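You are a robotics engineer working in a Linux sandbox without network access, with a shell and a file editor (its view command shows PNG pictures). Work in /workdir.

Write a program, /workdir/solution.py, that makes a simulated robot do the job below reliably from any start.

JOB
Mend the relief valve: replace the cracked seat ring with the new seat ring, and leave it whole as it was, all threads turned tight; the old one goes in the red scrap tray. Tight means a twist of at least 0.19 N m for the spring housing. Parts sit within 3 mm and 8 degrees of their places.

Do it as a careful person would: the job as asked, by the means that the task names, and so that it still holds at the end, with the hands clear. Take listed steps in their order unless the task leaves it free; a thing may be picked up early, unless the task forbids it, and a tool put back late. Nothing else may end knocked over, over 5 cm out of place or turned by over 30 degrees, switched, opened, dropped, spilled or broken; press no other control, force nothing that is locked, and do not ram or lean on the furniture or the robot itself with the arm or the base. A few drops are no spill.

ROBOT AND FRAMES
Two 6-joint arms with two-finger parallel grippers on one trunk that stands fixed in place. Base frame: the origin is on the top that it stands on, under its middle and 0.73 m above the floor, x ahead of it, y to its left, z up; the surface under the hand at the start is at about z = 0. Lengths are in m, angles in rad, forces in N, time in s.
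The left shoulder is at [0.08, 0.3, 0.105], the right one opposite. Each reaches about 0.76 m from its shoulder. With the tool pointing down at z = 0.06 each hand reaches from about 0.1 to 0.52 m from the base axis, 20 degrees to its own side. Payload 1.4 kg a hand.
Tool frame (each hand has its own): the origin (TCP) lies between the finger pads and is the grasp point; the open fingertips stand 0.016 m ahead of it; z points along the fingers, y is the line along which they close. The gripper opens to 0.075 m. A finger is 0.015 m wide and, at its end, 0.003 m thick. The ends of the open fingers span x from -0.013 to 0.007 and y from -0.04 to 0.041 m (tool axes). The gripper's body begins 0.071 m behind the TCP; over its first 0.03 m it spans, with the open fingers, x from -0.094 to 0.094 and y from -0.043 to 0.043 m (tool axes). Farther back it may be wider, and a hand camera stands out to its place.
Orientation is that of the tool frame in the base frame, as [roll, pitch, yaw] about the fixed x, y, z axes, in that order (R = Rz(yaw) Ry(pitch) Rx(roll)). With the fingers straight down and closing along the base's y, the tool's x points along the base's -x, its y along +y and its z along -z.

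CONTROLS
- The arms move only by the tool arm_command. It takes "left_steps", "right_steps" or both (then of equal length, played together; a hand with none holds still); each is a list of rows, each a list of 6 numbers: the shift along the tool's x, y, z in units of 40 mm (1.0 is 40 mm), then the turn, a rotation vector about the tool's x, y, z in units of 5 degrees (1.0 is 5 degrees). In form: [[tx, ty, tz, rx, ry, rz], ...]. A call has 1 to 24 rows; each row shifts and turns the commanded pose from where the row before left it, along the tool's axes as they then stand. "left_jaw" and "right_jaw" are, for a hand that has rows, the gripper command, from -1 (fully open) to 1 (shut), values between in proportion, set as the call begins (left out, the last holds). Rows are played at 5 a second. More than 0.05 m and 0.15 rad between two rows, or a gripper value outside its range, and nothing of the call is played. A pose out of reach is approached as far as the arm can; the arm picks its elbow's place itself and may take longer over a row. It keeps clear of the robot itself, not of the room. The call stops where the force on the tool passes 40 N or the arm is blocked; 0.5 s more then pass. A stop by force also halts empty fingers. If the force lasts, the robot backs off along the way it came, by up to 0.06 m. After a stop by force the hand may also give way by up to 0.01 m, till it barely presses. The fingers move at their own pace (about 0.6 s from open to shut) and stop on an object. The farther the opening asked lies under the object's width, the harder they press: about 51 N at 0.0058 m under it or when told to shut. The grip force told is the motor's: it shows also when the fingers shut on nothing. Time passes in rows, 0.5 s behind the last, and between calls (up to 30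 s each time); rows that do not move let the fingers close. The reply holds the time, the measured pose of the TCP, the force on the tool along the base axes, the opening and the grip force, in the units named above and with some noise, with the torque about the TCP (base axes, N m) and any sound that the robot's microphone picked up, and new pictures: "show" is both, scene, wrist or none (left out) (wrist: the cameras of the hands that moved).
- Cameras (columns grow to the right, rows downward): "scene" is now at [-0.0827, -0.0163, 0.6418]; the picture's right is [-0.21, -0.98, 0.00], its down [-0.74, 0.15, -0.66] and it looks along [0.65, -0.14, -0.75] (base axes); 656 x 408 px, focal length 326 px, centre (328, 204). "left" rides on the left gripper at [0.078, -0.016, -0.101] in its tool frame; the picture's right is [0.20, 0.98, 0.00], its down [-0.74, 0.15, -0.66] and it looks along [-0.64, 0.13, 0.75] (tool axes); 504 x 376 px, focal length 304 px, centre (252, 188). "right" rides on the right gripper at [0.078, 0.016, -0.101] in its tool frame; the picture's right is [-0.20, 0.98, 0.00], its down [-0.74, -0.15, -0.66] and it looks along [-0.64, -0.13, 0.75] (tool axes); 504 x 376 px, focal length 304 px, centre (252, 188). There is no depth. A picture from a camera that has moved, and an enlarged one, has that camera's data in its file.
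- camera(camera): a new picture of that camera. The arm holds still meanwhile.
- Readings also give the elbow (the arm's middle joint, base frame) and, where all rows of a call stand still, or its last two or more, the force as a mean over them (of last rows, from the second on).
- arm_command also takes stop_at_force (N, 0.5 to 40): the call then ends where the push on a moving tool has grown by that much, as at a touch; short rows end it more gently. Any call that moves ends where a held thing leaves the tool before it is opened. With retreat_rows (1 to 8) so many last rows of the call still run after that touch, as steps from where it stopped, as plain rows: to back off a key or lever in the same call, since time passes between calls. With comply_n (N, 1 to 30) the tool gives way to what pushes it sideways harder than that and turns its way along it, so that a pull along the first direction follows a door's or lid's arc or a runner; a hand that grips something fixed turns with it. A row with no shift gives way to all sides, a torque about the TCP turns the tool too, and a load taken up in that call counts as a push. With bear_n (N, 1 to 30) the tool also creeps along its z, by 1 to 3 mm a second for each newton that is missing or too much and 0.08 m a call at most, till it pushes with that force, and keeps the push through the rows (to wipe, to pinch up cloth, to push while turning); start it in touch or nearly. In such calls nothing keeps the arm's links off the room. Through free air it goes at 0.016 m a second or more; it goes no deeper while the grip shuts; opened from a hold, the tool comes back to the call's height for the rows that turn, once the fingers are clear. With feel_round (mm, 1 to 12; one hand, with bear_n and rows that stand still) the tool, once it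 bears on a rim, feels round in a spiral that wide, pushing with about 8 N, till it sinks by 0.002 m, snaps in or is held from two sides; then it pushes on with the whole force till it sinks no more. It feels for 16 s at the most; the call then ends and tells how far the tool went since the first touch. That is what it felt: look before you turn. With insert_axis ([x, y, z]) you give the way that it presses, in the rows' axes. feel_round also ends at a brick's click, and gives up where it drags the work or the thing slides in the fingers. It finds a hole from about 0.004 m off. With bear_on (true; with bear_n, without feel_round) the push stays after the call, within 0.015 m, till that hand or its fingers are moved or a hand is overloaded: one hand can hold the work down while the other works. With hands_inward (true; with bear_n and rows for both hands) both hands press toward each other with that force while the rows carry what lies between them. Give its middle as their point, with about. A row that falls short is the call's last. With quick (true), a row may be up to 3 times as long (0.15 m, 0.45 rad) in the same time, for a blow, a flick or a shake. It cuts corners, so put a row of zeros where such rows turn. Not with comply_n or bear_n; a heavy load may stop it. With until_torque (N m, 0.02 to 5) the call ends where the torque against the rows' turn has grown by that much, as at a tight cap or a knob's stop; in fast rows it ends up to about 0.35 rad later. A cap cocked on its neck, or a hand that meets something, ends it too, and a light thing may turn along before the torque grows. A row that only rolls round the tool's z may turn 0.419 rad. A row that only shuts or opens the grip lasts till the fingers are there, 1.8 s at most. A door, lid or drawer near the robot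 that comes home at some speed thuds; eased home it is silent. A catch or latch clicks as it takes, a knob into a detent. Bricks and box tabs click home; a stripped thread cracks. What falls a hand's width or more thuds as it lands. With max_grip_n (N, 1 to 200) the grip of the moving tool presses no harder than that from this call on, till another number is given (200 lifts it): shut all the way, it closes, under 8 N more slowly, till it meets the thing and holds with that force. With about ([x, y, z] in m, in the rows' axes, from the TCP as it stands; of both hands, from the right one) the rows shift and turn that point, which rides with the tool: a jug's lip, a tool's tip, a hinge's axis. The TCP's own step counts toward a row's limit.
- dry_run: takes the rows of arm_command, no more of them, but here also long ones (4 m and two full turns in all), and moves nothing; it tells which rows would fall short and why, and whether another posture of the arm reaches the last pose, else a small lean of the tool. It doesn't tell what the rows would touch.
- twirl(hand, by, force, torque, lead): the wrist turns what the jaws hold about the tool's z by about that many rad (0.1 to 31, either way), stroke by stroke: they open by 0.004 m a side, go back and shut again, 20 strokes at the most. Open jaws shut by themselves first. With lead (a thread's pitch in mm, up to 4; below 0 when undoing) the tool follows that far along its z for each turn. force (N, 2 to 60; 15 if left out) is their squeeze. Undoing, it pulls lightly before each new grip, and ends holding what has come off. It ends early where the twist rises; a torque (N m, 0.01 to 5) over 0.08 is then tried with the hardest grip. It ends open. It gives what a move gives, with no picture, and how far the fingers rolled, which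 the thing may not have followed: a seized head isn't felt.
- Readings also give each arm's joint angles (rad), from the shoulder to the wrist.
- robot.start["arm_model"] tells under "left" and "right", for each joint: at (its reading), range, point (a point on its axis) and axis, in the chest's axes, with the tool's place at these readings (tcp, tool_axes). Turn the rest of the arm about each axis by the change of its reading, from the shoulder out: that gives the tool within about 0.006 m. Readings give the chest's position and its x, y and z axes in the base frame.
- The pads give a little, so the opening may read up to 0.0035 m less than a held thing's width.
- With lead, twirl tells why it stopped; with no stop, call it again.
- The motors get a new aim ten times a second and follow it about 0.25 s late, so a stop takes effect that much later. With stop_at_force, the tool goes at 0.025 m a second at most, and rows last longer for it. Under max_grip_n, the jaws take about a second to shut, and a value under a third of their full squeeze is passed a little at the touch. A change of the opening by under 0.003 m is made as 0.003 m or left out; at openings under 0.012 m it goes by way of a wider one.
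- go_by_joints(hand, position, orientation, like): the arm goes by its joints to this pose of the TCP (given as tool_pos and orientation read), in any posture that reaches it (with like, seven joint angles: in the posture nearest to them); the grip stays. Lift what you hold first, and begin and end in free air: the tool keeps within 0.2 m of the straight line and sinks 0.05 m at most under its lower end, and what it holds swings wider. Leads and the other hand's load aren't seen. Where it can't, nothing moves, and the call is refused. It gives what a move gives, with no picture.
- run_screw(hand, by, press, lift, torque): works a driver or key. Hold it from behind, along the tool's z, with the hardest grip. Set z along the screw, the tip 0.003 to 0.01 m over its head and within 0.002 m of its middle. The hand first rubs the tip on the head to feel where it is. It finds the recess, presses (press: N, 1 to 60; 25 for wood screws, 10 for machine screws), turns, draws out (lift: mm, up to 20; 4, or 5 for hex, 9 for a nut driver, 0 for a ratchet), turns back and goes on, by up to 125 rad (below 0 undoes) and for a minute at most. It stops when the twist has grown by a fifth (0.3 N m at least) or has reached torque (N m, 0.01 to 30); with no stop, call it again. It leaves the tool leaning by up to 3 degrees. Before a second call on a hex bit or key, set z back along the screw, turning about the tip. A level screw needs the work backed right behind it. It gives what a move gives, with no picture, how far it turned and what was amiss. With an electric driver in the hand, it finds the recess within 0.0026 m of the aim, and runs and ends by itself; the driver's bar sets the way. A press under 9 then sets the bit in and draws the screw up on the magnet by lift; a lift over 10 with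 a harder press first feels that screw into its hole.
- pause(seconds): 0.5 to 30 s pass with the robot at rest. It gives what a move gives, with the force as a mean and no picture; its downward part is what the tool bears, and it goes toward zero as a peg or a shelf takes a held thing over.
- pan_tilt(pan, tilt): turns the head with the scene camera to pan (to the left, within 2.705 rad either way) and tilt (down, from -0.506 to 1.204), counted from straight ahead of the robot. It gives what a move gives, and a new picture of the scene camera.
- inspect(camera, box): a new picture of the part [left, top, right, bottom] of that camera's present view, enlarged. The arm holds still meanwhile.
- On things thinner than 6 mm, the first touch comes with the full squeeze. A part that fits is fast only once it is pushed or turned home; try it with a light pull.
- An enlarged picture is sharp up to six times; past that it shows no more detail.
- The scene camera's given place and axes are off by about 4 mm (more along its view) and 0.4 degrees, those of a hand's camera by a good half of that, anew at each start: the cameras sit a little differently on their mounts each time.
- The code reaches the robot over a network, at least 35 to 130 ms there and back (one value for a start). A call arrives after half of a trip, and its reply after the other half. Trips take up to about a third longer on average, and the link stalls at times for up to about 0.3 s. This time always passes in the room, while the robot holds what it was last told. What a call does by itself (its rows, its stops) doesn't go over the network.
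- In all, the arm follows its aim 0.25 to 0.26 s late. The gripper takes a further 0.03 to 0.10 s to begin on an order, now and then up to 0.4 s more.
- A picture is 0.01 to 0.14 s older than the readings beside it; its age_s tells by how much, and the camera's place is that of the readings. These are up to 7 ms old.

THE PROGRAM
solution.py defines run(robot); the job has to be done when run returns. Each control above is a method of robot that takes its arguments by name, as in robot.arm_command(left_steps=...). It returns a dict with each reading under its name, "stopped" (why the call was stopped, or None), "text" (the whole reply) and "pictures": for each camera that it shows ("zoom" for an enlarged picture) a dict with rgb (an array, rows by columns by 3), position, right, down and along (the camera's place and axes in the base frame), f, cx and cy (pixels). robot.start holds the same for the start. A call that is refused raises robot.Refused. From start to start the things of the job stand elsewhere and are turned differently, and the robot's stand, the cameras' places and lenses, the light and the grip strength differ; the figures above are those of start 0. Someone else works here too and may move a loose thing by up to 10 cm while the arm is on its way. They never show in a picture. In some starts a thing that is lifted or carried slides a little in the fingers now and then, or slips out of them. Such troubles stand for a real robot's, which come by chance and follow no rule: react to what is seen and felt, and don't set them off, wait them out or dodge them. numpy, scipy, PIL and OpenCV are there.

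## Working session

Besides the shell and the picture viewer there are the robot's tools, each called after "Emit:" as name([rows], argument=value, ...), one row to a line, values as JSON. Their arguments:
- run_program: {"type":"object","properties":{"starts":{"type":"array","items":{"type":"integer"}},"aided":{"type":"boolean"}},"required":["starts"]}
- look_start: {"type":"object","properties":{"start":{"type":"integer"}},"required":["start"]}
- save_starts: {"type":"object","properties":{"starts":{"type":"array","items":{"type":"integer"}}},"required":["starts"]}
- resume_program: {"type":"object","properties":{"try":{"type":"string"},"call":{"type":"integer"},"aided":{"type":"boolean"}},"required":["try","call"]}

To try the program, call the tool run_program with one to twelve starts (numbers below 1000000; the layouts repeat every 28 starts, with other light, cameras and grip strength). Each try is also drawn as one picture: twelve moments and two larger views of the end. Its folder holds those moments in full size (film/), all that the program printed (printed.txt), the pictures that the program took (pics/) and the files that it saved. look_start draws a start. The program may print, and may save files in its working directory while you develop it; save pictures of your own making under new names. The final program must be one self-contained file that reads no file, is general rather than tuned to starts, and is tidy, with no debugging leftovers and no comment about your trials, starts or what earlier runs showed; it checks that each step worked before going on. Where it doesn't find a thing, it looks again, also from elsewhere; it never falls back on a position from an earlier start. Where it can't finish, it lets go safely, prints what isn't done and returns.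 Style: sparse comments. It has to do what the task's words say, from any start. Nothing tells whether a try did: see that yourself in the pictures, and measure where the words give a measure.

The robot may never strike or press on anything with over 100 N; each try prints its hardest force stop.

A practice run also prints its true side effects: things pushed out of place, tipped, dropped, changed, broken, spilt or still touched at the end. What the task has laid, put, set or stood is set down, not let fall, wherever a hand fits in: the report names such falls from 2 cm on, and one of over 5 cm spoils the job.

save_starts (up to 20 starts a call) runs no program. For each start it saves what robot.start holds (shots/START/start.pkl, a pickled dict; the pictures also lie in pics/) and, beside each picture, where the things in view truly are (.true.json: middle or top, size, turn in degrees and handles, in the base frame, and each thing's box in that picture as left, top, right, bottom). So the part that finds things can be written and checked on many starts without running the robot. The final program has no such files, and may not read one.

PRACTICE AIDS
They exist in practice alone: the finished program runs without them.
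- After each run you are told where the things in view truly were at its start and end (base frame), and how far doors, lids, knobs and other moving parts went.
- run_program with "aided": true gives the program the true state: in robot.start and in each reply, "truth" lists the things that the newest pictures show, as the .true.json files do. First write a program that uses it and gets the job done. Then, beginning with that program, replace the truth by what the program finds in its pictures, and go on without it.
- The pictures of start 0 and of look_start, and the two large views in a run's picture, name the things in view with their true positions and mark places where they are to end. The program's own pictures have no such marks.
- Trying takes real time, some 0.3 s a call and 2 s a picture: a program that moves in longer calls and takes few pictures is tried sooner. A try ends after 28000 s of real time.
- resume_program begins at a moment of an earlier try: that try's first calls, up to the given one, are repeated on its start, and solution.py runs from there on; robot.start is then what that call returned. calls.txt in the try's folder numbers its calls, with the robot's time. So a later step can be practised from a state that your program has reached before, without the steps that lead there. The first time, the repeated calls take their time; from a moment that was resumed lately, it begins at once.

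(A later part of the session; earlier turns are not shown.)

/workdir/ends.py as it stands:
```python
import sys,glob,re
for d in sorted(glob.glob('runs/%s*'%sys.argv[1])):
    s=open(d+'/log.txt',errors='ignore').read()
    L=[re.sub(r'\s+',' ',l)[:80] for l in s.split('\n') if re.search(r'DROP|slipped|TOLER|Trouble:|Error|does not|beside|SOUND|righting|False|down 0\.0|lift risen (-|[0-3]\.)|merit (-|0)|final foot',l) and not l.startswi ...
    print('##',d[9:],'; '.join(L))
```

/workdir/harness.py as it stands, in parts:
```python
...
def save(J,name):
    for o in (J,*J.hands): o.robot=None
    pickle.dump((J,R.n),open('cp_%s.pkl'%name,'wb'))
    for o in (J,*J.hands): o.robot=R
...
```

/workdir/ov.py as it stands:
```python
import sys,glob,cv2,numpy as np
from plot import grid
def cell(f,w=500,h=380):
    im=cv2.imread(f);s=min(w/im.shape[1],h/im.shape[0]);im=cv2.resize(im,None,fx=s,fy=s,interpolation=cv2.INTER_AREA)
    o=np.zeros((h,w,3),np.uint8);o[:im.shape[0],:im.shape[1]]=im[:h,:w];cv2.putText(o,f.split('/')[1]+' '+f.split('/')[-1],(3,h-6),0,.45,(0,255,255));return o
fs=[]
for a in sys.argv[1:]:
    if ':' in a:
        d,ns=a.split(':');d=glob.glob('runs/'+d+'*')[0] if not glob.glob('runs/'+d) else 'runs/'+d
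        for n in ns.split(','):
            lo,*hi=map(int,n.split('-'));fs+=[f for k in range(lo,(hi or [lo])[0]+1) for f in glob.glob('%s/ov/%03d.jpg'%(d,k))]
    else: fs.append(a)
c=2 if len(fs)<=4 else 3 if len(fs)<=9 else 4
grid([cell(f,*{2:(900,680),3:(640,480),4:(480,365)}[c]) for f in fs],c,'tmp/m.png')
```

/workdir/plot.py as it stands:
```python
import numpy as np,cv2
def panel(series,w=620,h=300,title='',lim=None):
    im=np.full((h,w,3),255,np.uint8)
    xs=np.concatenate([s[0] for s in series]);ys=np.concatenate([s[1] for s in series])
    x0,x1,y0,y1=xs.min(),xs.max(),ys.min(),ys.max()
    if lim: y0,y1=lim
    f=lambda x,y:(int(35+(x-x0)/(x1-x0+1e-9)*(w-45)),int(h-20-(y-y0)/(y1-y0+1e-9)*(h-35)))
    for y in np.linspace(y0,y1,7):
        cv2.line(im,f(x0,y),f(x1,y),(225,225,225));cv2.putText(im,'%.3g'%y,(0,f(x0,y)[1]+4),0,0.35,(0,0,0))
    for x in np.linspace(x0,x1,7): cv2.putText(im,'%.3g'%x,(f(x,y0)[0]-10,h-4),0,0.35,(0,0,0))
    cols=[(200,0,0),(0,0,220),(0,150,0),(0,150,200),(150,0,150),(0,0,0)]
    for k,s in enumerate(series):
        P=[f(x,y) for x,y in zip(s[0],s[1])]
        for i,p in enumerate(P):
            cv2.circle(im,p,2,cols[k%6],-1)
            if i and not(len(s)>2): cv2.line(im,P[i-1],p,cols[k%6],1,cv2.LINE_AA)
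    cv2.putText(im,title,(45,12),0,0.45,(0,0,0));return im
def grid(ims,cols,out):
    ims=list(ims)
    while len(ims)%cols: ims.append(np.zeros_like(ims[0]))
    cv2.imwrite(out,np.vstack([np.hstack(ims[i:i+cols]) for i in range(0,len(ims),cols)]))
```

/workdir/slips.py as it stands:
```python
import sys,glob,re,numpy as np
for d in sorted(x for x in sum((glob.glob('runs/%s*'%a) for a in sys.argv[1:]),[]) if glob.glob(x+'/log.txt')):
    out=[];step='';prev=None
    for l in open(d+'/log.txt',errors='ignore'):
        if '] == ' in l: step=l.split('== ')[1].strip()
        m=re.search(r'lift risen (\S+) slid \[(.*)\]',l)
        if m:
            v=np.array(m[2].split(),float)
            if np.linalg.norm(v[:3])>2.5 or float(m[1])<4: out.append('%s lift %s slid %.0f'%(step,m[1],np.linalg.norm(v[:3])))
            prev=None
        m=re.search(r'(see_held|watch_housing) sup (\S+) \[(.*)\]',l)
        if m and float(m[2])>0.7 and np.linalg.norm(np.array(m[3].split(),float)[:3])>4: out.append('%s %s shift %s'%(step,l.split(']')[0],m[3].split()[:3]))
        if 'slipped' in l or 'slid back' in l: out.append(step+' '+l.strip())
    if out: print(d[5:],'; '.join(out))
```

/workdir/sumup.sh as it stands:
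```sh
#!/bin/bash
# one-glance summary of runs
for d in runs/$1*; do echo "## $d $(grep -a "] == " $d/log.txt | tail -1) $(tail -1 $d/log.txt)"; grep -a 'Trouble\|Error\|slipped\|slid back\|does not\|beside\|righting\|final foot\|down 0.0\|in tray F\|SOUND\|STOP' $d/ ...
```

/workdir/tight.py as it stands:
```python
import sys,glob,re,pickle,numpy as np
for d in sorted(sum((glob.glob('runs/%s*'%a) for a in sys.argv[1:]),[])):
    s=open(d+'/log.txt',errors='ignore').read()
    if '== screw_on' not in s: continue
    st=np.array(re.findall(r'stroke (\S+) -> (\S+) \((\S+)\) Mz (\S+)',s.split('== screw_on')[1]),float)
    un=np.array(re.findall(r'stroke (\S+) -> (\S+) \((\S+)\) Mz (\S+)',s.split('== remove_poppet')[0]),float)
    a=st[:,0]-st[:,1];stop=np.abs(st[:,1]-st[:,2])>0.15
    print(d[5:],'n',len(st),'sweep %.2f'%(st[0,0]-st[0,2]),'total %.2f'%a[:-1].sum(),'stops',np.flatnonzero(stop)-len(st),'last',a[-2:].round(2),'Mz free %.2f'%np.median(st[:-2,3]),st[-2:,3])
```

Emit:
run_program(starts=[140,141,142,143,144,145,146,147,148,149,150,151])

```text
start 140: the program ran to its end; ended at 549 s after 306 calls; force stops 0; side effects: none; picture: runs/048_start140/film.png
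truly, at the start (base frame, m): spring housing middle [0.33, -0.02, 0.097], turned -90.0 degrees; scrap top [0.259, -0.209, 0.004], turned -99.0 degrees; small parts board middle [0.34, 0.2, 0.015], turned -90.0 degrees; red scrap tray middle [0.259, -0.209, 0.018], turned -99.0 degrees; hex key set middle [0.54, 0.4, 0.014], turned -80.0 degrees; spring clamp middle [0.369, 0.5, 0.012], turned -20.0 degrees; ear defenders middle [0.42, -0.51, 0.041], turned -78.0 degrees; relief valve leaflet middle [0.572, -0.092, 0.133], turned -87.0 degrees; air silencer middle [0.35, 0.705, 0.044], turned -90.0 degrees; wheel valve middle [0.261, 0.713, 0.045], turned -98.0 degrees
truly, at the end (base frame, m): spring housing middle [0.33, -0.02, 0.097], turned 0.0 degrees; cracked seat ring middle [0.259, -0.208, 0.01], turned -123.0 degrees; scrap top [0.259, -0.209, 0.004], turned -99.0 degrees; small parts board middle [0.34, 0.2, 0.015], turned -90.0 degrees; ear defenders middle [0.42, -0.51, 0.041], turned -78.0 degrees; red scrap tray middle [0.259, -0.209, 0.018], turned -99.0 degrees; spring clamp middle [0.369, 0.5, 0.012], turned -20.0 degrees; hex key set middle [0.54, 0.4, 0.014], turned -80.0 degrees; relief valve leaflet middle [0.572, -0.092, 0.133], turned -87.0 degrees

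start 141: the program ran to its end; ended at 584 s after 330 calls; force stops 0; side effects: none; picture: runs/048_start141/film.png
truly, at the start (base frame, m): new seat ring middle [0.235, 0.106, 0.006], turned 126.0 degrees; spring housing middle [0.33, 0.18, 0.097], turned -90.0 degrees; scrap top [0.329, -0.14, 0.004], turned -97.0 degrees; ear defenders middle [0.42, -0.31, 0.041], turned -78.0 degrees; small parts board middle [0.34, 0.4, 0.015], turned -90.0 degrees; red scrap tray middle [0.329, -0.14, 0.018], turned -97.0 degrees; relief valve leaflet middle [0.56, 0.105, 0.133], turned -101.0 degrees; hex key set middle [0.54, 0.6, 0.014], turned -80.0 degrees; spring clamp middle [0.369, 0.7, 0.012], turned -20.0 degrees
truly, at the end (base frame, m): spring housing middle [0.33, 0.18, 0.097], turned -40.0 degrees; cracked seat ring middle [0.335, -0.144, 0.01], turned -125.0 degrees; scrap top [0.33, -0.14, 0.004], turned -97.0 degrees; ear defenders middle [0.42, -0.31, 0.041], turned -78.0 degrees; small parts board middle [0.34, 0.4, 0.015], turned -90.0 degrees; red scrap tray middle [0.33, -0.14, 0.018], turned -97.0 degrees; spring clamp middle [0.369, 0.7, 0.012], turned -20.0 degrees; hex key set middle [0.54, 0.6, 0.014], turned -80.0 degrees; relief valve leaflet middle [0.56, 0.105, 0.133], turned -101.0 degrees

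start 142: the program ran to its end; ended at 567 s after 321 calls; force stops 0; side effects: none; picture: runs/048_start142/film.png
truly, at the start (base frame, m): new seat ring middle [0.237, -0.038, 0.006], turned -57.0 degrees; spring housing middle [0.33, -0.02, 0.097], turned -90.0 degrees; scrap top [0.356, -0.222, 0.004], turned -104.0 degrees; red scrap tray middle [0.356, -0.222, 0.018], turned -104.0 degrees; small parts board middle [0.34, 0.2, 0.015], turned -90.0 degrees; hex key set middle [0.54, 0.4, 0.014], turned -80.0 degrees; spring clamp middle [0.369, 0.5, 0.012], turned -20.0 degrees; ear defenders middle [0.42, -0.51, 0.041], turned -78.0 degrees; relief valve leaflet middle [0.592, -0.131, 0.133], turned -91.0 degrees; air silencer middle [0.35, 0.705, 0.044], turned -90.0 degrees; wheel valve middle [0.261, 0.713, 0.045], turned -98.0 degrees
truly, at the end (base frame, m): spring housing middle [0.33, -0.02, 0.097], turned -20.0 degrees; cracked seat ring middle [0.36, -0.228, 0.01], turned -122.0 degrees; scrap top [0.356, -0.222, 0.004], turned -104.0 degrees; red scrap tray middle [0.356, -0.222, 0.018], turned -104.0 degrees; small parts board middle [0.34, 0.2, 0.015], turned -90.0 degrees; ear defenders middle [0.42, -0.51, 0.041], turned -78.0 degrees; spring clamp middle [0.369, 0.5, 0.012], turned -20.0 degrees; hex key set middle [0.54, 0.4, 0.014], turned -80.0 degrees; relief valve leaflet middle [0.592, -0.131, 0.133], turned -91.0 degrees

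start 143: the program ran to its end; ended at 621 s after 358 calls; force stops 0; side effects: none; picture: runs/048_start143/film.png
truly, at the start (base frame, m): new seat ring middle [0.262, 0.027, 0.006], turned 68.0 degrees; spring housing middle [0.33, 0.18, 0.097], turned -90.0 degrees; scrap top [0.372, -0.132, 0.004], turned -67.0 degrees; ear defenders middle [0.42, -0.31, 0.041], turned -78.0 degrees; small parts board middle [0.34, 0.4, 0.015], turned -90.0 degrees; red scrap tray middle [0.372, -0.132, 0.018], turned -67.0 degrees; relief valve leaflet middle [0.604, 0.085, 0.133], turned -85.0 degrees; hex key set middle [0.54, 0.6, 0.014], turned -80.0 degrees; spring clamp middle [0.369, 0.7, 0.012], turned -20.0 degrees
truly, at the end (base frame, m): valve poppet middle [0.331, 0.18, 0.101], turned -90.0 degrees; spring plate middle [0.331, 0.18, 0.086], turned -90.0 degrees; spring housing middle [0.33, 0.18, 0.097], turned -27.0 degrees; cracked seat ring middle [0.373, -0.13, 0.01], turned -120.0 degrees; scrap top [0.373, -0.133, 0.004], turned -67.0 degrees; ear defenders middle [0.42, -0.31, 0.041], turned -78.0 degrees; small parts board middle [0.34, 0.4, 0.015], turned -90.0 degrees; red scrap tray middle [0.373, -0.133, 0.018], turned -67.0 degrees; spring clamp middle [0.369, 0.7, 0.012], turned -20.0 degrees; hex key set middle [0.54, 0.6, 0.014], turned -80.0 degrees

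start 144: the program ran to its end; ended at 550 s after 305 calls; force stops 0; side effects: none; picture: runs/048_start144/film.png
truly, at the start (base frame, m): new seat ring middle [0.229, 0.007, 0.006], turned -173.0 degrees; spring housing middle [0.33, -0.02, 0.097], turned -90.0 degrees; scrap top [0.288, -0.186, 0.004], turned 7.0 degrees; small parts board middle [0.34, 0.2, 0.015], turned -90.0 degrees; red scrap tray middle [0.288, -0.186, 0.018], turned 7.0 degrees; hex key set middle [0.54, 0.4, 0.014], turned -80.0 degrees; spring clamp middle [0.369, 0.5, 0.012], turned -20.0 degrees; ear defenders middle [0.42, -0.51, 0.041], turned -78.0 degrees; relief valve leaflet middle [0.612, -0.145, 0.133], turned -94.0 degrees
truly, at the end (base frame, m): spring housing middle [0.33, -0.02, 0.097], turned 1.0 degrees; cracked seat ring middle [0.29, -0.187, 0.01], turned -110.0 degrees; scrap top [0.288, -0.186, 0.004], turned 7.0 degrees; small parts board middle [0.34, 0.2, 0.015], turned -90.0 degrees; ear defenders middle [0.42, -0.51, 0.041], turned -78.0 degrees; red scrap tray middle [0.288, -0.186, 0.018], turned 7.0 degrees; spring clamp middle [0.369, 0.5, 0.012], turned -20.0 degrees; hex key set middle [0.54, 0.4, 0.014], turned -80.0 degrees; relief valve leaflet middle [0.612, -0.145, 0.133], turned -94.0 degrees

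start 145: the program ran to its end; ended at 588 s after 329 calls; force stops 0; side effects: none; picture: runs/048_start145/film.png
truly, at the start (base frame, m): new seat ring middle [0.251, -0.111, 0.006], turned 75.0 degrees; spring housing middle [0.33, -0.02, 0.097], turned -90.0 degrees; scrap top [0.317, -0.221, 0.004], turned -87.0 degrees; small parts board middle [0.34, 0.2, 0.015], turned -90.0 degrees; red scrap tray middle [0.317, -0.221, 0.018], turned -87.0 degrees; hex key set middle [0.54, 0.4, 0.014], turned -80.0 degrees; spring clamp middle [0.369, 0.5, 0.012], turned -20.0 degrees; ear defenders middle [0.42, -0.51, 0.041], turned -78.0 degrees; relief valve leaflet middle [0.549, 0.003, 0.133], turned -89.0 degrees
truly, at the end (base frame, m): spring housing middle [0.33, -0.02, 0.097], turned 1.0 degrees; cracked seat ring middle [0.316, -0.219, 0.01], turned -118.0 degrees; scrap top [0.317, -0.221, 0.004], turned -87.0 degrees; small parts board middle [0.34, 0.2, 0.015], turned -90.0 degrees; red scrap tray middle [0.317, -0.221, 0.018], turned -87.0 degrees; ear defenders middle [0.42, -0.51, 0.041], turned -78.0 degrees; spring clamp middle [0.369, 0.5, 0.012], turned -20.0 degrees; hex key set middle [0.54, 0.4, 0.014], turned -80.0 degrees; relief valve leaflet middle [0.549, 0.003, 0.133], turned -89.0 degrees

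start 146: the program ran to its end; ended at 577 s after 338 calls; force stops 0; side effects: none; picture: runs/048_start146/film.png
truly, at the start (base frame, m): new seat ring middle [0.227, 0.238, 0.006], turned -133.0 degrees; spring housing middle [0.33, 0.18, 0.097], turned -90.0 degrees; scrap top [0.343, -0.117, 0.004], turned -64.0 degrees; ear defenders middle [0.42, -0.31, 0.041], turned -78.0 degrees; small parts board middle [0.34, 0.4, 0.015], turned -90.0 degrees; red scrap tray middle [0.343, -0.117, 0.018], turned -64.0 degrees; relief valve leaflet middle [0.592, 0.071, 0.133], turned -99.0 degrees; hex key set middle [0.54, 0.6, 0.014], turned -80.0 degrees; spring clamp middle [0.369, 0.7, 0.012], turned -20.0 degrees
truly, at the end (base frame, m): valve poppet middle [0.33, 0.18, 0.101], turned -89.0 degrees; spring housing middle [0.33, 0.18, 0.097], turned -38.0 degrees; cracked seat ring middle [0.344, -0.114, 0.01], turned -124.0 degrees; scrap top [0.343, -0.117, 0.004], turned -64.0 degrees; ear defenders middle [0.42, -0.31, 0.041], turned -78.0 degrees; small parts board middle [0.34, 0.4, 0.015], turned -90.0 degrees; red scrap tray middle [0.343, -0.117, 0.018], turned -64.0 degrees; spring clamp middle [0.369, 0.7, 0.012], turned -20.0 degrees; hex key set middle [0.54, 0.6, 0.014], turned -80.0 degrees

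start 147: the program ran to its end; ended at 586 s after 339 calls; force stops 0; side effects: none; picture: runs/048_start147/film.png
truly, at the start (base frame, m): new seat ring middle [0.325, -0.016, 0.006], turned 150.0 degrees; spring housing middle [0.33, 0.18, 0.097], turned -90.0 degrees; scrap top [0.283, -0.127, 0.004], turned -95.0 degrees; ear defenders middle [0.42, -0.31, 0.041], turned -78.0 degrees; small parts board middle [0.34, 0.4, 0.015], turned -90.0 degrees; red scrap tray middle [0.283, -0.127, 0.018], turned -95.0 degrees; relief valve leaflet middle [0.581, 0.047, 0.133], turned -80.0 degrees; hex key set middle [0.54, 0.6, 0.014], turned -80.0 degrees; spring clamp middle [0.369, 0.7, 0.012], turned -20.0 degrees
truly, at the end (base frame, m): spring housing middle [0.33, 0.18, 0.097], turned -35.0 degrees; cracked seat ring middle [0.279, -0.121, 0.01], turned -129.0 degrees; scrap top [0.283, -0.127, 0.004], turned -95.0 degrees; ear defenders middle [0.42, -0.31, 0.041], turned -78.0 degrees; small parts board middle [0.34, 0.4, 0.015], turned -90.0 degrees; red scrap tray middle [0.283, -0.127, 0.018], turned -95.0 degrees; spring clamp middle [0.369, 0.7, 0.012], turned -20.0 degrees; hex key set middle [0.54, 0.6, 0.014], turned -80.0 degrees; relief valve leaflet middle [0.581, 0.047, 0.133], turned -80.0 degrees

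start 148: the program ran to its end; ended at 570 s after 317 calls; force stops 0; side effects: none; picture: runs/048_start148/film.png
truly, at the start (base frame, m): new seat ring middle [0.424, 0.066, 0.006], turned 86.0 degrees; spring housing middle [0.33, -0.02, 0.097], turned -90.0 degrees; scrap top [0.373, -0.186, 0.004], turned 0.0 degrees; small parts board middle [0.34, 0.2, 0.015], turned -90.0 degrees; red scrap tray middle [0.373, -0.186, 0.018], turned 0.0 degrees; hex key set middle [0.54, 0.4, 0.014], turned -80.0 degrees; spring clamp middle [0.369, 0.5, 0.012], turned -20.0 degrees; ear defenders middle [0.42, -0.51, 0.041], turned -78.0 degrees; relief valve leaflet middle [0.573, 0.107, 0.133], turned -90.0 degrees
truly, at the end (base frame, m): spring housing middle [0.33, -0.02, 0.097], turned 1.0 degrees; cracked seat ring middle [0.375, -0.191, 0.01], turned -116.0 degrees; scrap top [0.373, -0.186, 0.004], turned 0.0 degrees; small parts board middle [0.34, 0.2, 0.015], turned -90.0 degrees; red scrap tray middle [0.373, -0.186, 0.018], turned 0.0 degrees; ear defenders middle [0.42, -0.51, 0.041], turned -78.0 degrees; spring clamp middle [0.369, 0.5, 0.012], turned -20.0 degrees; hex key set middle [0.54, 0.4, 0.014], turned -80.0 degrees; relief valve leaflet middle [0.573, 0.107, 0.133], turned -90.0 degrees

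start 149: the program ran to its end; ended at 596 s after 341 calls; force stops 0; side effects: none; picture: runs/048_start149/film.png
truly, at the start (base frame, m): new seat ring middle [0.447, 0.033, 0.006], turned 123.0 degrees; spring housing middle [0.33, -0.02, 0.097], turned -90.0 degrees; scrap top [0.244, -0.226, 0.004], turned -127.0 degrees; small parts board middle [0.34, 0.2, 0.015], turned -90.0 degrees; red scrap tray middle [0.244, -0.226, 0.018], turned -127.0 degrees; hex key set middle [0.54, 0.4, 0.014], turned -80.0 degrees; spring clamp middle [0.369, 0.5, 0.012], turned -20.0 degrees; ear defenders middle [0.42, -0.51, 0.041], turned -78.0 degrees; relief valve leaflet middle [0.591, -0.034, 0.133], turned -86.0 degrees
truly, at the end (base frame, m): spring housing middle [0.33, -0.02, 0.097], turned 2.0 degrees; cracked seat ring middle [0.244, -0.226, 0.01], turned -135.0 degrees; scrap top [0.244, -0.226, 0.004], turned -127.0 degrees; small parts board middle [0.34, 0.2, 0.015], turned -90.0 degrees; ear defenders middle [0.42, -0.51, 0.041], turned -78.0 degrees; red scrap tray middle [0.244, -0.226, 0.018], turned -127.0 degrees; spring clamp middle [0.369, 0.5, 0.012], turned -20.0 degrees; hex key set middle [0.54, 0.4, 0.014], turned -80.0 degrees; relief valve leaflet middle [0.591, -0.034, 0.133], turned -86.0 degrees

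start 150: the program ran to its end; ended at 568 s after 315 calls; force stops 0; side effects: none; picture: runs/048_start150/film.png
truly, at the start (base frame, m): new seat ring middle [0.408, 0.024, 0.006], turned -24.0 degrees; spring housing middle [0.33, -0.02, 0.097], turned -90.0 degrees; scrap top [0.168, -0.104, 0.004], turned -52.0 degrees; small parts board middle [0.34, 0.2, 0.015], turned -90.0 degrees; hex key set middle [0.54, 0.4, 0.014], turned -80.0 degrees; spring clamp middle [0.369, 0.5, 0.012], turned -20.0 degrees; ear defenders middle [0.42, -0.51, 0.041], turned -78.0 degrees; relief valve leaflet middle [0.59, 0.076, 0.133], turned -93.0 degrees; red scrap tray middle [0.168, -0.104, 0.018], turned -52.0 degrees; air silencer middle [0.35, 0.705, 0.044], turned -90.0 degrees; wheel valve middle [0.261, 0.713, 0.045], turned -98.0 degrees
truly, at the end (base frame, m): spring housing middle [0.33, -0.02, 0.097], turned -4.0 degrees; cracked seat ring middle [0.17, -0.104, 0.01], turned -74.0 degrees; scrap top [0.168, -0.104, 0.004], turned -52.0 degrees; small parts board middle [0.34, 0.2, 0.015], turned -90.0 degrees; ear defenders middle [0.42, -0.51, 0.041], turned -78.0 degrees; spring clamp middle [0.369, 0.5, 0.012], turned -20.0 degrees; hex key set middle [0.54, 0.4, 0.014], turned -80.0 degrees; relief valve leaflet middle [0.59, 0.076, 0.133], turned -93.0 degrees; red scrap tray middle [0.168, -0.104, 0.018], turned -52.0 degrees

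start 151: the program ran to its end; ended at 548 s after 311 calls; force stops 0; side effects: none; picture: runs/048_start151/film.png
truly, at the start (base frame, m): new seat ring middle [0.412, -0.104, 0.006], turned -84.0 degrees; spring housing middle [0.33, -0.02, 0.097], turned -90.0 degrees; scrap top [0.161, 0.004, 0.004], turned -60.0 degrees; small parts board middle [0.34, 0.2, 0.015], turned -90.0 degrees; hex key set middle [0.54, 0.4, 0.014], turned -80.0 degrees; spring clamp middle [0.369, 0.5, 0.012], turned -20.0 degrees; ear defenders middle [0.42, -0.51, 0.041], turned -78.0 degrees; relief valve leaflet middle [0.593, -0.146, 0.133], turned -93.0 degrees; red scrap tray middle [0.161, 0.004, 0.018], turned -60.0 degrees
truly, at the end (base frame, m): spring housing middle [0.33, -0.02, 0.097], turned 0.0 degrees; cracked seat ring middle [0.164, 0.004, 0.01], turned -65.0 degrees; scrap top [0.161, 0.004, 0.004], turned -60.0 degrees; small parts board middle [0.34, 0.2, 0.015], turned -90.0 degrees; ear defenders middle [0.42, -0.51, 0.041], turned -78.0 degrees; spring clamp middle [0.369, 0.5, 0.012], turned -20.0 degrees; hex key set middle [0.54, 0.4, 0.014], turned -80.0 degrees; relief valve leaflet middle [0.593, -0.146, 0.133], turned -93.0 degrees; red scrap tray middle [0.161, 0.004, 0.018], turned -60.0 degrees
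```

```bash
cd /workdir; python ends.py 048; ./sumup.sh 048 2>/dev/null | head -60; python slips.py 048 | head -30; python tight.py 048 | head -30
```

```text
## start140 [147 256] choose [ 0.4 -0.01 0. ] swing -0.60 lean 0.15 merit 0.2; [306 548] final foot 50.3
## start141 [330 584] final foot 50.4
## start142 [77 178] choose [0.09 0.09 0. ] swing 0.20 lean 0.44 merit 0.7; [321 567] final foot 49.4
## start143 [358 621] final foot 49.1
## start144 [305 550] final foot 49.5
## start145 [329 588] final foot 50.2
## start146 [338 577] final foot 49.1
## start147 [339 586] final foot 49.4
## start148 [140 257] choose [0.42 0.06 0. ] swing -1.20 lean 0.45 merit 0.7; [317 570] final foot 50.2
## start149 [196 315] down 0.0025 [-0.82 -0.76 1.4 ]; [341 595] final foot 49.8
## start150 [315 568] final foot 49.2
## start151 [311 548] final foot 49.0
## runs/048_start140 [253 363] == screw_on [306 548] end
[306 548] final foot 50.3
## runs/048_start141 [262 377] == screw_on [330 584] end
[330 584] final foot 50.4
## runs/048_start142 [254 360] == screw_on [321 567] end
[321 567] final foot 49.4
## runs/048_start143 [296 434] == screw_on [358 621] end
[358 621] final foot 49.1
## runs/048_start144 [252 364] == screw_on [305 550] end
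[305 550] final foot 49.5
## runs/048_start145 [272 389] == screw_on [329 588] end
[329 588] final foot 50.2
## runs/048_start146 [271 376] == screw_on [338 577] end
[338 577] final foot 49.1
## runs/048_start147 [274 392] == screw_on [339 586] end
[339 586] final foot 49.4
## runs/048_start148 [257 371] == screw_on [317 570] end
[317 570] final foot 50.2
## runs/048_start149 [288 408] == screw_on [341 595] end
[196 315] down 0.0025 [-0.82 -0.76  1.4 ]
[341 595] final foot 49.8
## runs/048_start150 [254 364] == screw_on [315 568] end
[315 568] final foot 49.2
## runs/048_start151 [258 363] == screw_on [311 548] end
[311 548] final foot 49.0
048_start144 remove_housing [81 194 shift ['1.1', '0.6', '-10.6']
048_start148 fit_new_ring [181 293 shift ['-0.3', '-0.2', '8.4']
048_start140 n 11 sweep 2.80 total 25.38 stops [-2 -1] last [0.31 0.  ] Mz free 0.08 [-0.01  0.01]
048_start141 n 11 sweep 3.20 total 26.01 stops [-4 -2 -1] last [0.11 0.  ] Mz free 0.09 [-0.03  0.  ]
048_start142 n 13 sweep 2.70 total 25.83 stops [-4 -2 -1] last [ 0.18 -0.01] Mz free 0.11 [-0.04 -0.05]
048_start143 n 9 sweep 3.20 total 25.25 stops [-2 -1] last [2.84 0.07] Mz free 0.10 [-0.15 -0.09]
048_start144 n 11 sweep 2.95 total 25.72 stops [-3 -2 -1] last [0.3  0.01] Mz free 0.08 [-0.05 -0.09]
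048_start145 n 12 sweep 2.65 total 25.17 stops [-3 -2 -1] last [0.31 0.  ] Mz free 0.06 [0. 0.]
048_start146 n 11 sweep 3.20 total 26.05 stops [-4 -3 -2 -1] last [0.33 0.01] Mz free 0.06 [ 0.05 -0.03]
048_start147 n 10 sweep 3.20 total 25.60 stops [-2 -1] last [0.02 0.01] Mz free 0.10 [0.02 0.01]
048_start148 n 12 sweep 3.05 total 25.36 stops [-4 -2 -1] last [0.01 0.01] Mz free 0.08 [0.01 0.04]
048_start149 n 11 sweep 2.85 total 25.39 stops [-3 -2 -1] last [0.28 0.02] Mz free 0.07 [0.   0.01]
048_start150 n 12 sweep 2.80 total 25.71 stops [-3 -2 -1] last [0.38 0.  ] Mz free 0.09 [-0.05  0.04]
048_start151 n 11 sweep 2.90 total 25.25 stops [-3 -2 -1] last [0.31 0.  ] Mz free 0.08 [0.02 0.02]
```

```bash
cd /workdir && ls runs/048_start143/ov | tail -5; ls runs/048_start143/pics | tail -4; grep -n "calibrate.s\|screw_on\|reach_housing" runs/048_start143/log.txt | head -20; python ov.py 048_start143:7-9
```

```text
086.pkl
087.jpg
087.pkl
088.jpg
088.pkl
395_zoom.json
395_zoom.png
397_zoom.json
397_zoom.png
7:[13 15]   fit005 calibrate.s sup 0.91 [  2.2   8.8   5.   16.3   6.3 -25.3]
9:[15 16]   fit006 calibrate.s sup 0.87 [ 1.7 -1.   0.1  0.  -0.  -5.2]
11:[18 24]   fit007 calibrate.s sup 0.96 [ 14.2  10.2   5.5  19.1 -66.7 -12.3]
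13:[20 28]   fit008 calibrate.s sup 0.95 [ -2.2  -8.3   2.1 -17.3  -6.3   2.4]
15:[22 30]   fit009 calibrate.s sup 0.94 [ 0.4  1.   0.1 -1.   0.3  4.5]
18:[24 32]   fit010 reach_housing.s sup 0.92 [-0.5 -0.3 -1.2  0.2  2.1 -0.1]
181:[296 434] == screw_on
182:[299 436]   fit085 reach_housing.s sup 0.95 [ 0.7  0.   0.1 -1.1 -1.9  0.7]
194:[356 618]   fit086 screw_on.s sup 0.93 [-0.2 -1.2  0.2 -0.4 -0.3 -2.5]
195:[358 621]   fit087 screw_on sup 0.66 [ 1.  -0.2 -0.3  0.   0.   0. ]
196:[358 621]   fit088 screw_on sup 0.72 [ 0.   0.  -2.9  0.   0.   0. ]
```

View /workdir/tmp/m.png

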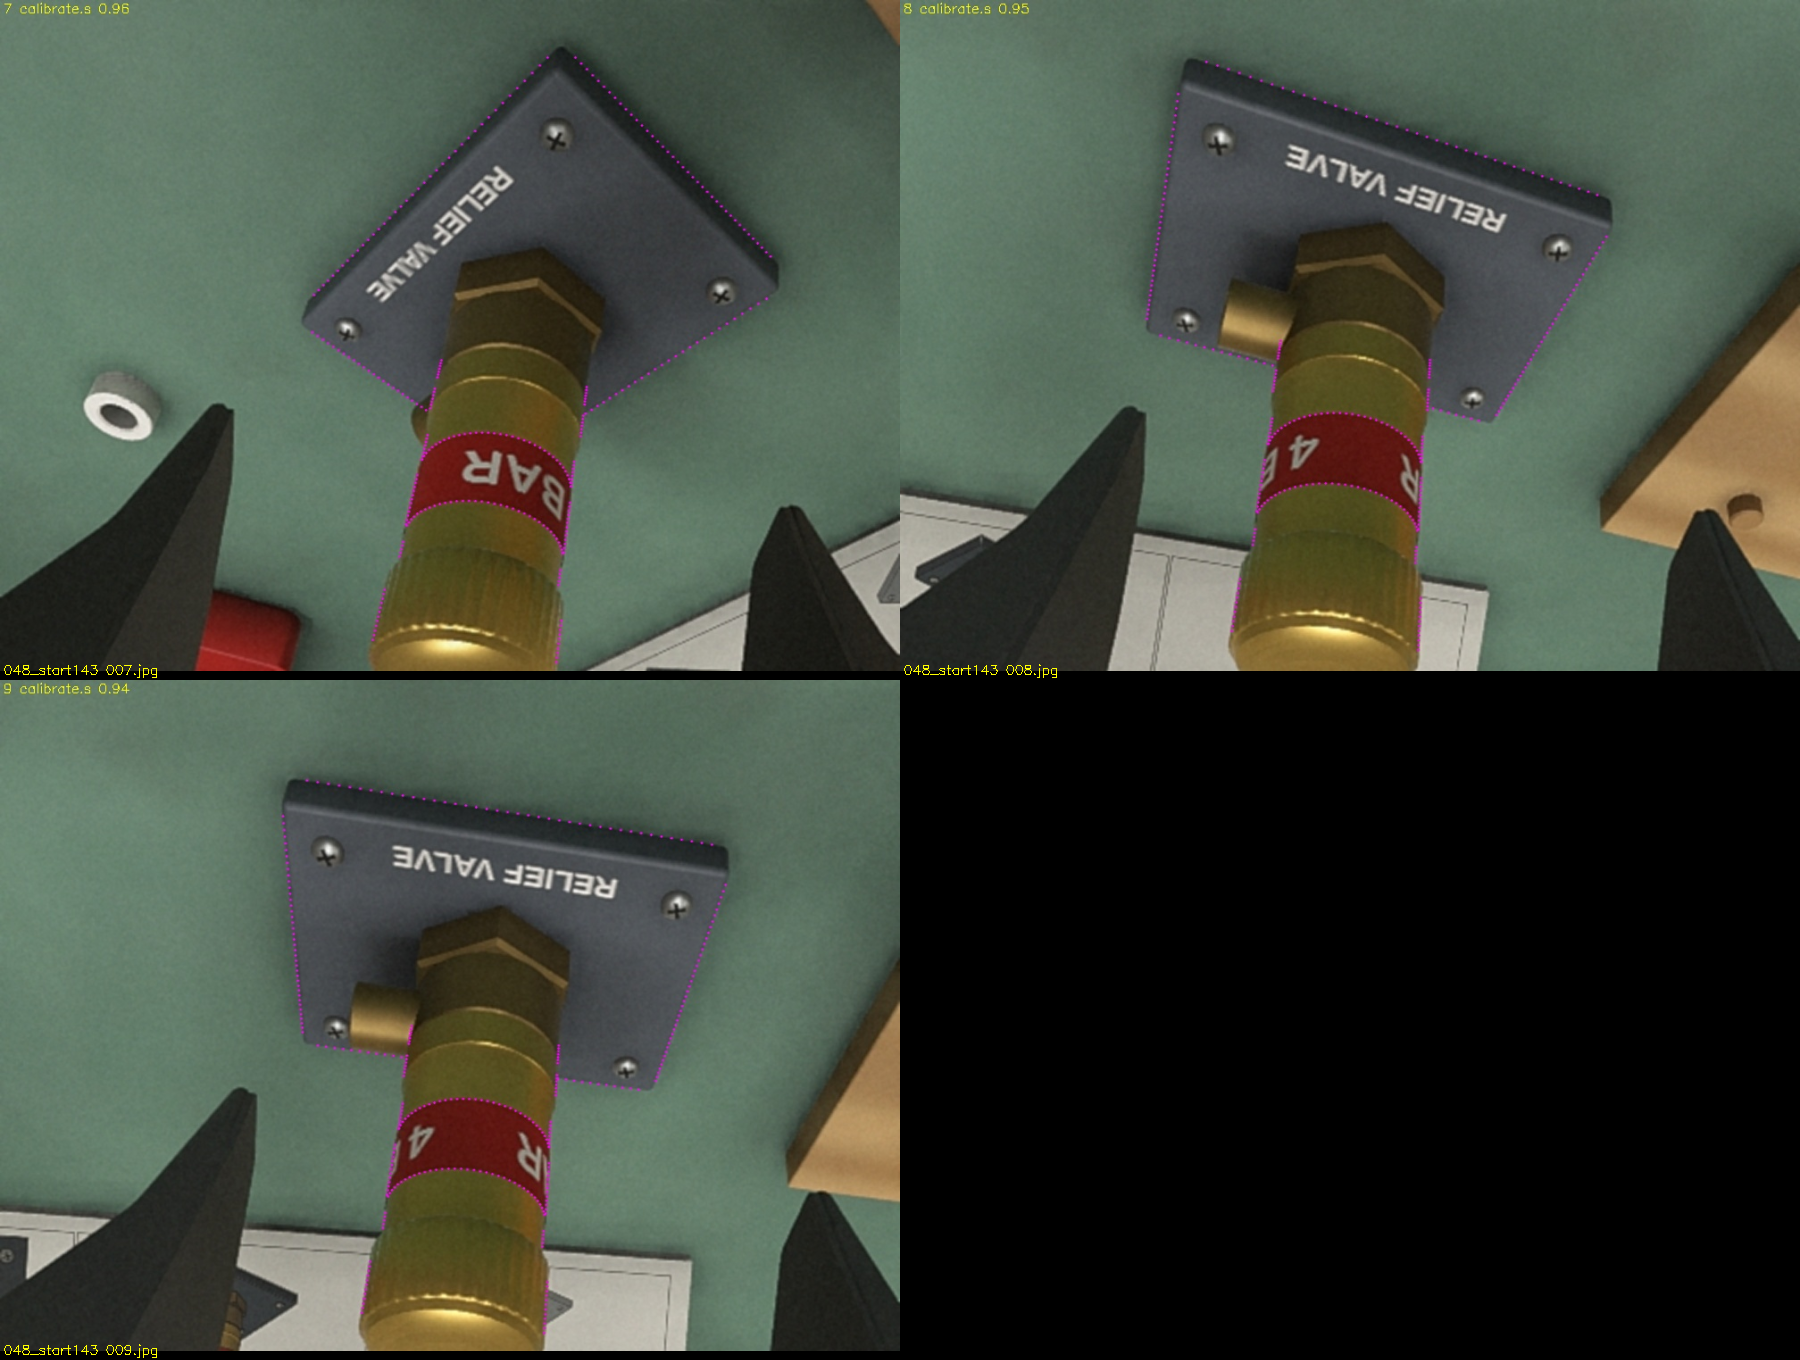

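```bash
cd /workdir && ls runs/048_start143/film | tail -20; python - <<'E'
from PIL import Image
a=Image.open('/workdir/runs/048_start143/pics/395_zoom.png').convert('RGB');b=Image.open('/workdir/runs/048_start143/pics/397_zoom.png').convert('RGB')
c=Image.open('/workdir/runs/048_start143/film.png').convert('RGB');print(c.size)
W=Image.new('RGB',(a.width+b.width,max(a.height,b.height)));W.paste(a,(0,0));W.paste(b,(a.width,0));W.save('/workdir/tmp/m.png')
E
```

```text
00_0s.png
01_24s.png
02_72s.png
03_106s.png
04_159s.png
05_227s.png
06_270s.png
07_295s.png
08_383s.png
09_453s.png
10_539s.png
11_621s.png
(1280, 1000)
```

View /workdir/tmp/m.png

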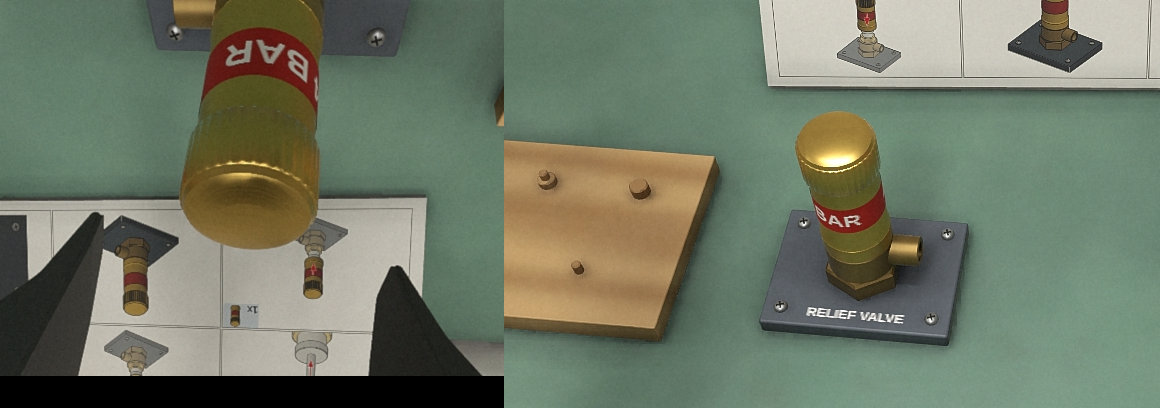

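View /workdir/runs/048_start143/film.png

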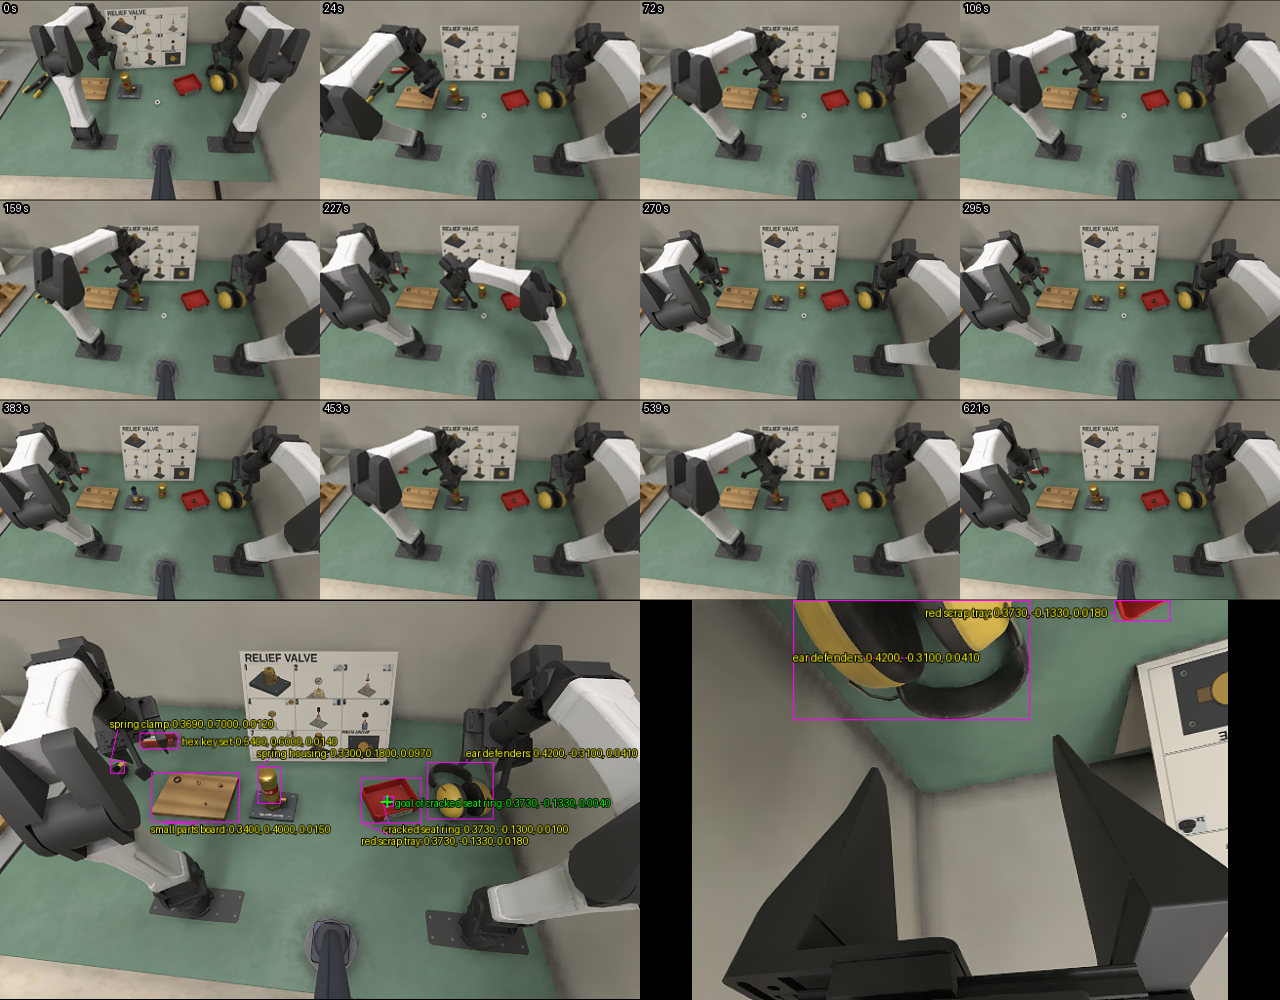

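```bash
cd /workdir && grep -h "stroke\|==" runs/048_start143/log.txt runs/048_start140/log.txt | cut -c1-120; grep -n "choose" runs/048_start143/log.txt | cut -c1-120
```

```text
[0 0] == prepare
[22 30] == remove_housing
[31 48] stroke -2.04 -> 1.17 (1.16) Mz -0.08 op 43.4
[37 65] stroke -2.04 -> 1.16 (1.16) Mz -0.05 op 43.7
[43 82] stroke -2.04 -> 1.16 (1.16) Mz -0.07 op 43.7
[49 100] stroke -2.04 -> 1.16 (1.16) Mz -0.03 op 43.7
[55 117] stroke -2.04 -> 1.15 (1.16) Mz -0.07 op 44.0
[61 134] stroke -2.04 -> 1.16 (1.16) Mz -0.15 op 44.0
[67 151] stroke -2.04 -> 1.16 (1.16) Mz -0.09 op 44.3
[74 169] stroke -2.04 -> 1.16 (1.16) Mz -0.11 op 44.3
[79 182] stroke -2.04 -> -0.94 (-0.94) Mz -0.15 op 44.6
[102 212] == remove_poppet
[120 236] == scrap_old_ring
[156 291] == fit_new_ring
[202 337] == fit_poppet
[247 378] == fit_housing
[296 434] == screw_on
[306 454] stroke 1.16 -> -2.04 (-2.04) Mz 0.08 op 44.6
[312 475] stroke 1.16 -> -2.04 (-2.04) Mz 0.09 op 44.3
[318 497] stroke 1.16 -> -2.04 (-2.04) Mz 0.11 op 43.4
[325 519] stroke 1.16 -> -2.04 (-2.04) Mz 0.13 op 43.4
[331 540] stroke 1.16 -> -2.05 (-2.04) Mz 0.1 op 43.4
[338 562] stroke 1.16 -> -2.04 (-2.04) Mz 0.1 op 43.4
[344 585] stroke 1.16 -> -2.04 (-2.04) Mz 0.11 op 43.4
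[349 605] stroke 1.16 -> -1.68 (-2.04) Mz -0.15 op 43.4
[353 615] stroke -0.14 -> -0.21 (-0.74) Mz -0.09 op 43.4
[0 0] == prepare
[25 28] == remove_housing
[32 43] stroke -0.60 -> 2.20 (2.20) Mz -0.08 op 44.6
[36 58] stroke -0.60 -> 2.20 (2.20) Mz -0.09 op 43.4
[40 72] stroke -0.60 -> 2.20 (2.20) Mz -0.05 op 44.5
[44 86] stroke -0.60 -> 2.19 (2.20) Mz -0.07 op 44.5
[48 100] stroke -0.60 -> 2.20 (2.20) Mz -0.09 op 43.4
[52 114] stroke -0.60 -> 2.20 (2.20) Mz -0.03 op 44.6
[56 128] stroke -0.60 -> 2.20 (2.20) Mz -0.06 op 44.5
[60 142] stroke -0.60 -> 2.20 (2.20) Mz -0.05 op 43.4
[65 157] stroke -0.60 -> 2.20 (2.20) Mz -0.08 op 44.5
[69 169] stroke -0.60 -> 0.90 (0.90) Mz -0.09 op 44.6
[94 198] == remove_poppet
[113 220] == scrap_old_ring
[142 252] == fit_new_ring
[184 294] == fit_poppet
[207 315] == fit_housing
[253 363] == screw_on
[261 381] stroke 2.20 -> -0.58 (-0.60) Mz 0.07 op 44.6
[265 400] stroke 2.20 -> -0.59 (-0.60) Mz 0.08 op 43.4
[269 418] stroke 2.20 -> -0.59 (-0.60) Mz 0.05 op 44.6
[273 436] stroke 2.20 -> -0.59 (-0.60) Mz 0.04 op 44.8
[277 454] stroke 2.20 -> -0.59 (-0.60) Mz 0.09 op 43.4
[281 470] stroke 2.20 -> -0.59 (-0.60) Mz 0.09 op 44.3
[285 488] stroke 2.20 -> -0.59 (-0.60) Mz 0.08 op 45.0
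[289 503] stroke 2.20 -> -0.60 (-0.60) Mz 0.12 op 44.2
[293 522] stroke 2.20 -> -0.55 (-0.60) Mz -0.08 op 43.4
[297 536] stroke 1.10 -> 0.79 (0.50) Mz -0.01 op 43.4
[301 542] stroke 1.10 -> 1.10 (0.50) Mz 0.01 op 44.6
6:[11 10] choose [0.33 0.17 0.  ] swing 0.00 lean 0.35 merit 3.0
8:[13 15] choose [0.33 0.17 0.  ] swing 0.00 lean 0.35 merit 3.0
10:[16 20] choose [0.33 0.17 0.  ] swing -0.60 lean 0.35 merit 2.9
12:[18 24] choose [0.33 0.17 0.  ] swing 0.60 lean 0.35 merit 3.0
14:[20 28] choose [0.33 0.17 0.  ] swing 0.40 lean 0.35 merit 3.0
16:[22 30] choose [0.33 0.17 0.  ] swing 0.00 lean 0.45 merit 3.0
35:[90 195] choose [0.39 0.04 0.  ] swing 0.00 lean 0.44 merit 3.0
36:[90 195] choose [0.14 0.04 0.  ] swing -0.20 lean 0.44 merit 3.0
37:[90 195] choose [0.14 0.   0.  ] swing -0.60 lean 0.44 merit 3.0
38:[90 195] choose [ 0.16 -0.04  0.  ] swing 0.00 lean 0.44 merit 3.0
39:[90 195] choose [0.42 0.07 0.  ] swing 0.20 lean 0.44 merit 3.0
40:[90 195] choose [ 0.2  -0.08  0.  ] swing 0.00 lean 0.44 merit 3.0
45:[103 214] choose [0.33 0.17 0.07] swing 0.00 lean 0.60 merit 3.0
60:[123 240] choose [0.33 0.17 0.06] swing 0.00 lean 0.30 merit 3.0
69:[137 255] choose [ 0.37 -0.14  0.  ] swing 0.00 lean 0.45 merit 1.5
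70:[145 271] choose [ 0.37 -0.14  0.  ] swing 0.00 lean 0.45 merit 1.5
74:[161 295] choose [0.26 0.02 0.  ] swing 0.00 lean 0.30 merit 3.0
83:[178 315] choose [0.33 0.17 0.06] swing 0.00 lean 0.29 merit 3.0
103:[202 337] choose [0.33 0.17 0.07] swing 0.00 lean 0.58 merit 3.0
132:[253 383] choose [0.39 0.04 0.  ] swing 0.00 lean 0.45 merit 3.0
145:[269 402] choose [0.33 0.17 0.  ] swing 0.00 lean 0.55 merit 3.0
```

```bash
cd /workdir && ls runs/048_start143 runs/036_start3; cat runs/048_start143/printed.txt | head; for s in 140 141 142 143 144 145 146 147 148 149 150 151; do echo $s $(grep -m1 stroke runs/048_start$s/log.txt | cut -d' ' -f3-7) $(sed -n '/== fit_housing/,$p' runs/048_start$s/log.txt | grep -m1 choose | cut -d' ' -f3-); done
```

```text
runs/036_start3:
calls.txt
cp_fit_housing.pkl
cp_fit_new_ring.pkl
cp_fit_poppet.pkl
cp_prepare.pkl
cp_remove_housing.pkl
cp_remove_poppet.pkl
cp_scrap_old_ring.pkl
cp_screw_on.pkl
film
film.png
log.txt
mot.pkl
ov
pics
printed.txt
solution.py

runs/048_start143:
calls.txt
cp_fit_housing.pkl
cp_fit_new_ring.pkl
cp_fit_poppet.pkl
cp_prepare.pkl
cp_remove_housing.pkl
cp_remove_poppet.pkl
cp_scrap_old_ring.pkl
cp_screw_on.pkl
film
film.png
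log.txt
mot.pkl
ov
pics
printed.txt
solution.py
140 stroke -0.60 -> 2.20 (2.20) choose [0.2 0.01 0. ] swing 0.00 lean 0.45 merit 3.0
141 stroke -2.03 -> 1.17 (1.17) choose [0.35 0.04 0. ] swing 0.00 lean 0.45 merit 3.0
142 stroke -0.57 -> 2.12 (2.13) choose [0.16 0.05 0. ] swing 0.20 lean 0.45 merit 3.0
143 stroke -2.04 -> 1.17 (1.16) choose [0.39 0.04 0. ] swing 0.00 lean 0.45 merit 3.0
144 stroke -0.65 -> 2.30 (2.30) choose [ 0.45 -0.15 0. ] swing 0.00 lean 0.45 merit 3.0
145 stroke -0.53 -> 2.11 (2.12) choose [ 0.18 -0. 0. ] swing 0.00 lean 0.45 merit 3.0
146 stroke -1.99 -> 1.21 (1.21) choose [0.38 0.05 0. ] swing 0.00 lean 0.45 merit 3.0
147 stroke -2.01 -> 1.18 (1.19) choose [0.18 0.04 0. ] swing 0.00 lean 0.45 merit 3.0
148 stroke -0.69 -> 2.35 (2.36) choose [ 0.18 -0.03 0. ] swing 0.00 lean 0.45 merit 3.0
149 stroke -0.63 -> 2.21 (2.22) choose [ 0.19 -0.03 0. ] swing 0.00 lean 0.45 merit 3.0
150 stroke -0.59 -> 2.20 (2.21) choose [ 0.38 -0.15 0. ] swing 0.00 lean 0.45 merit 3.0
151 stroke -0.64 -> 2.25 (2.26) choose [ 0.31 -0.17 0. ] swing 0.00 lean 0.45 merit 3.0
```

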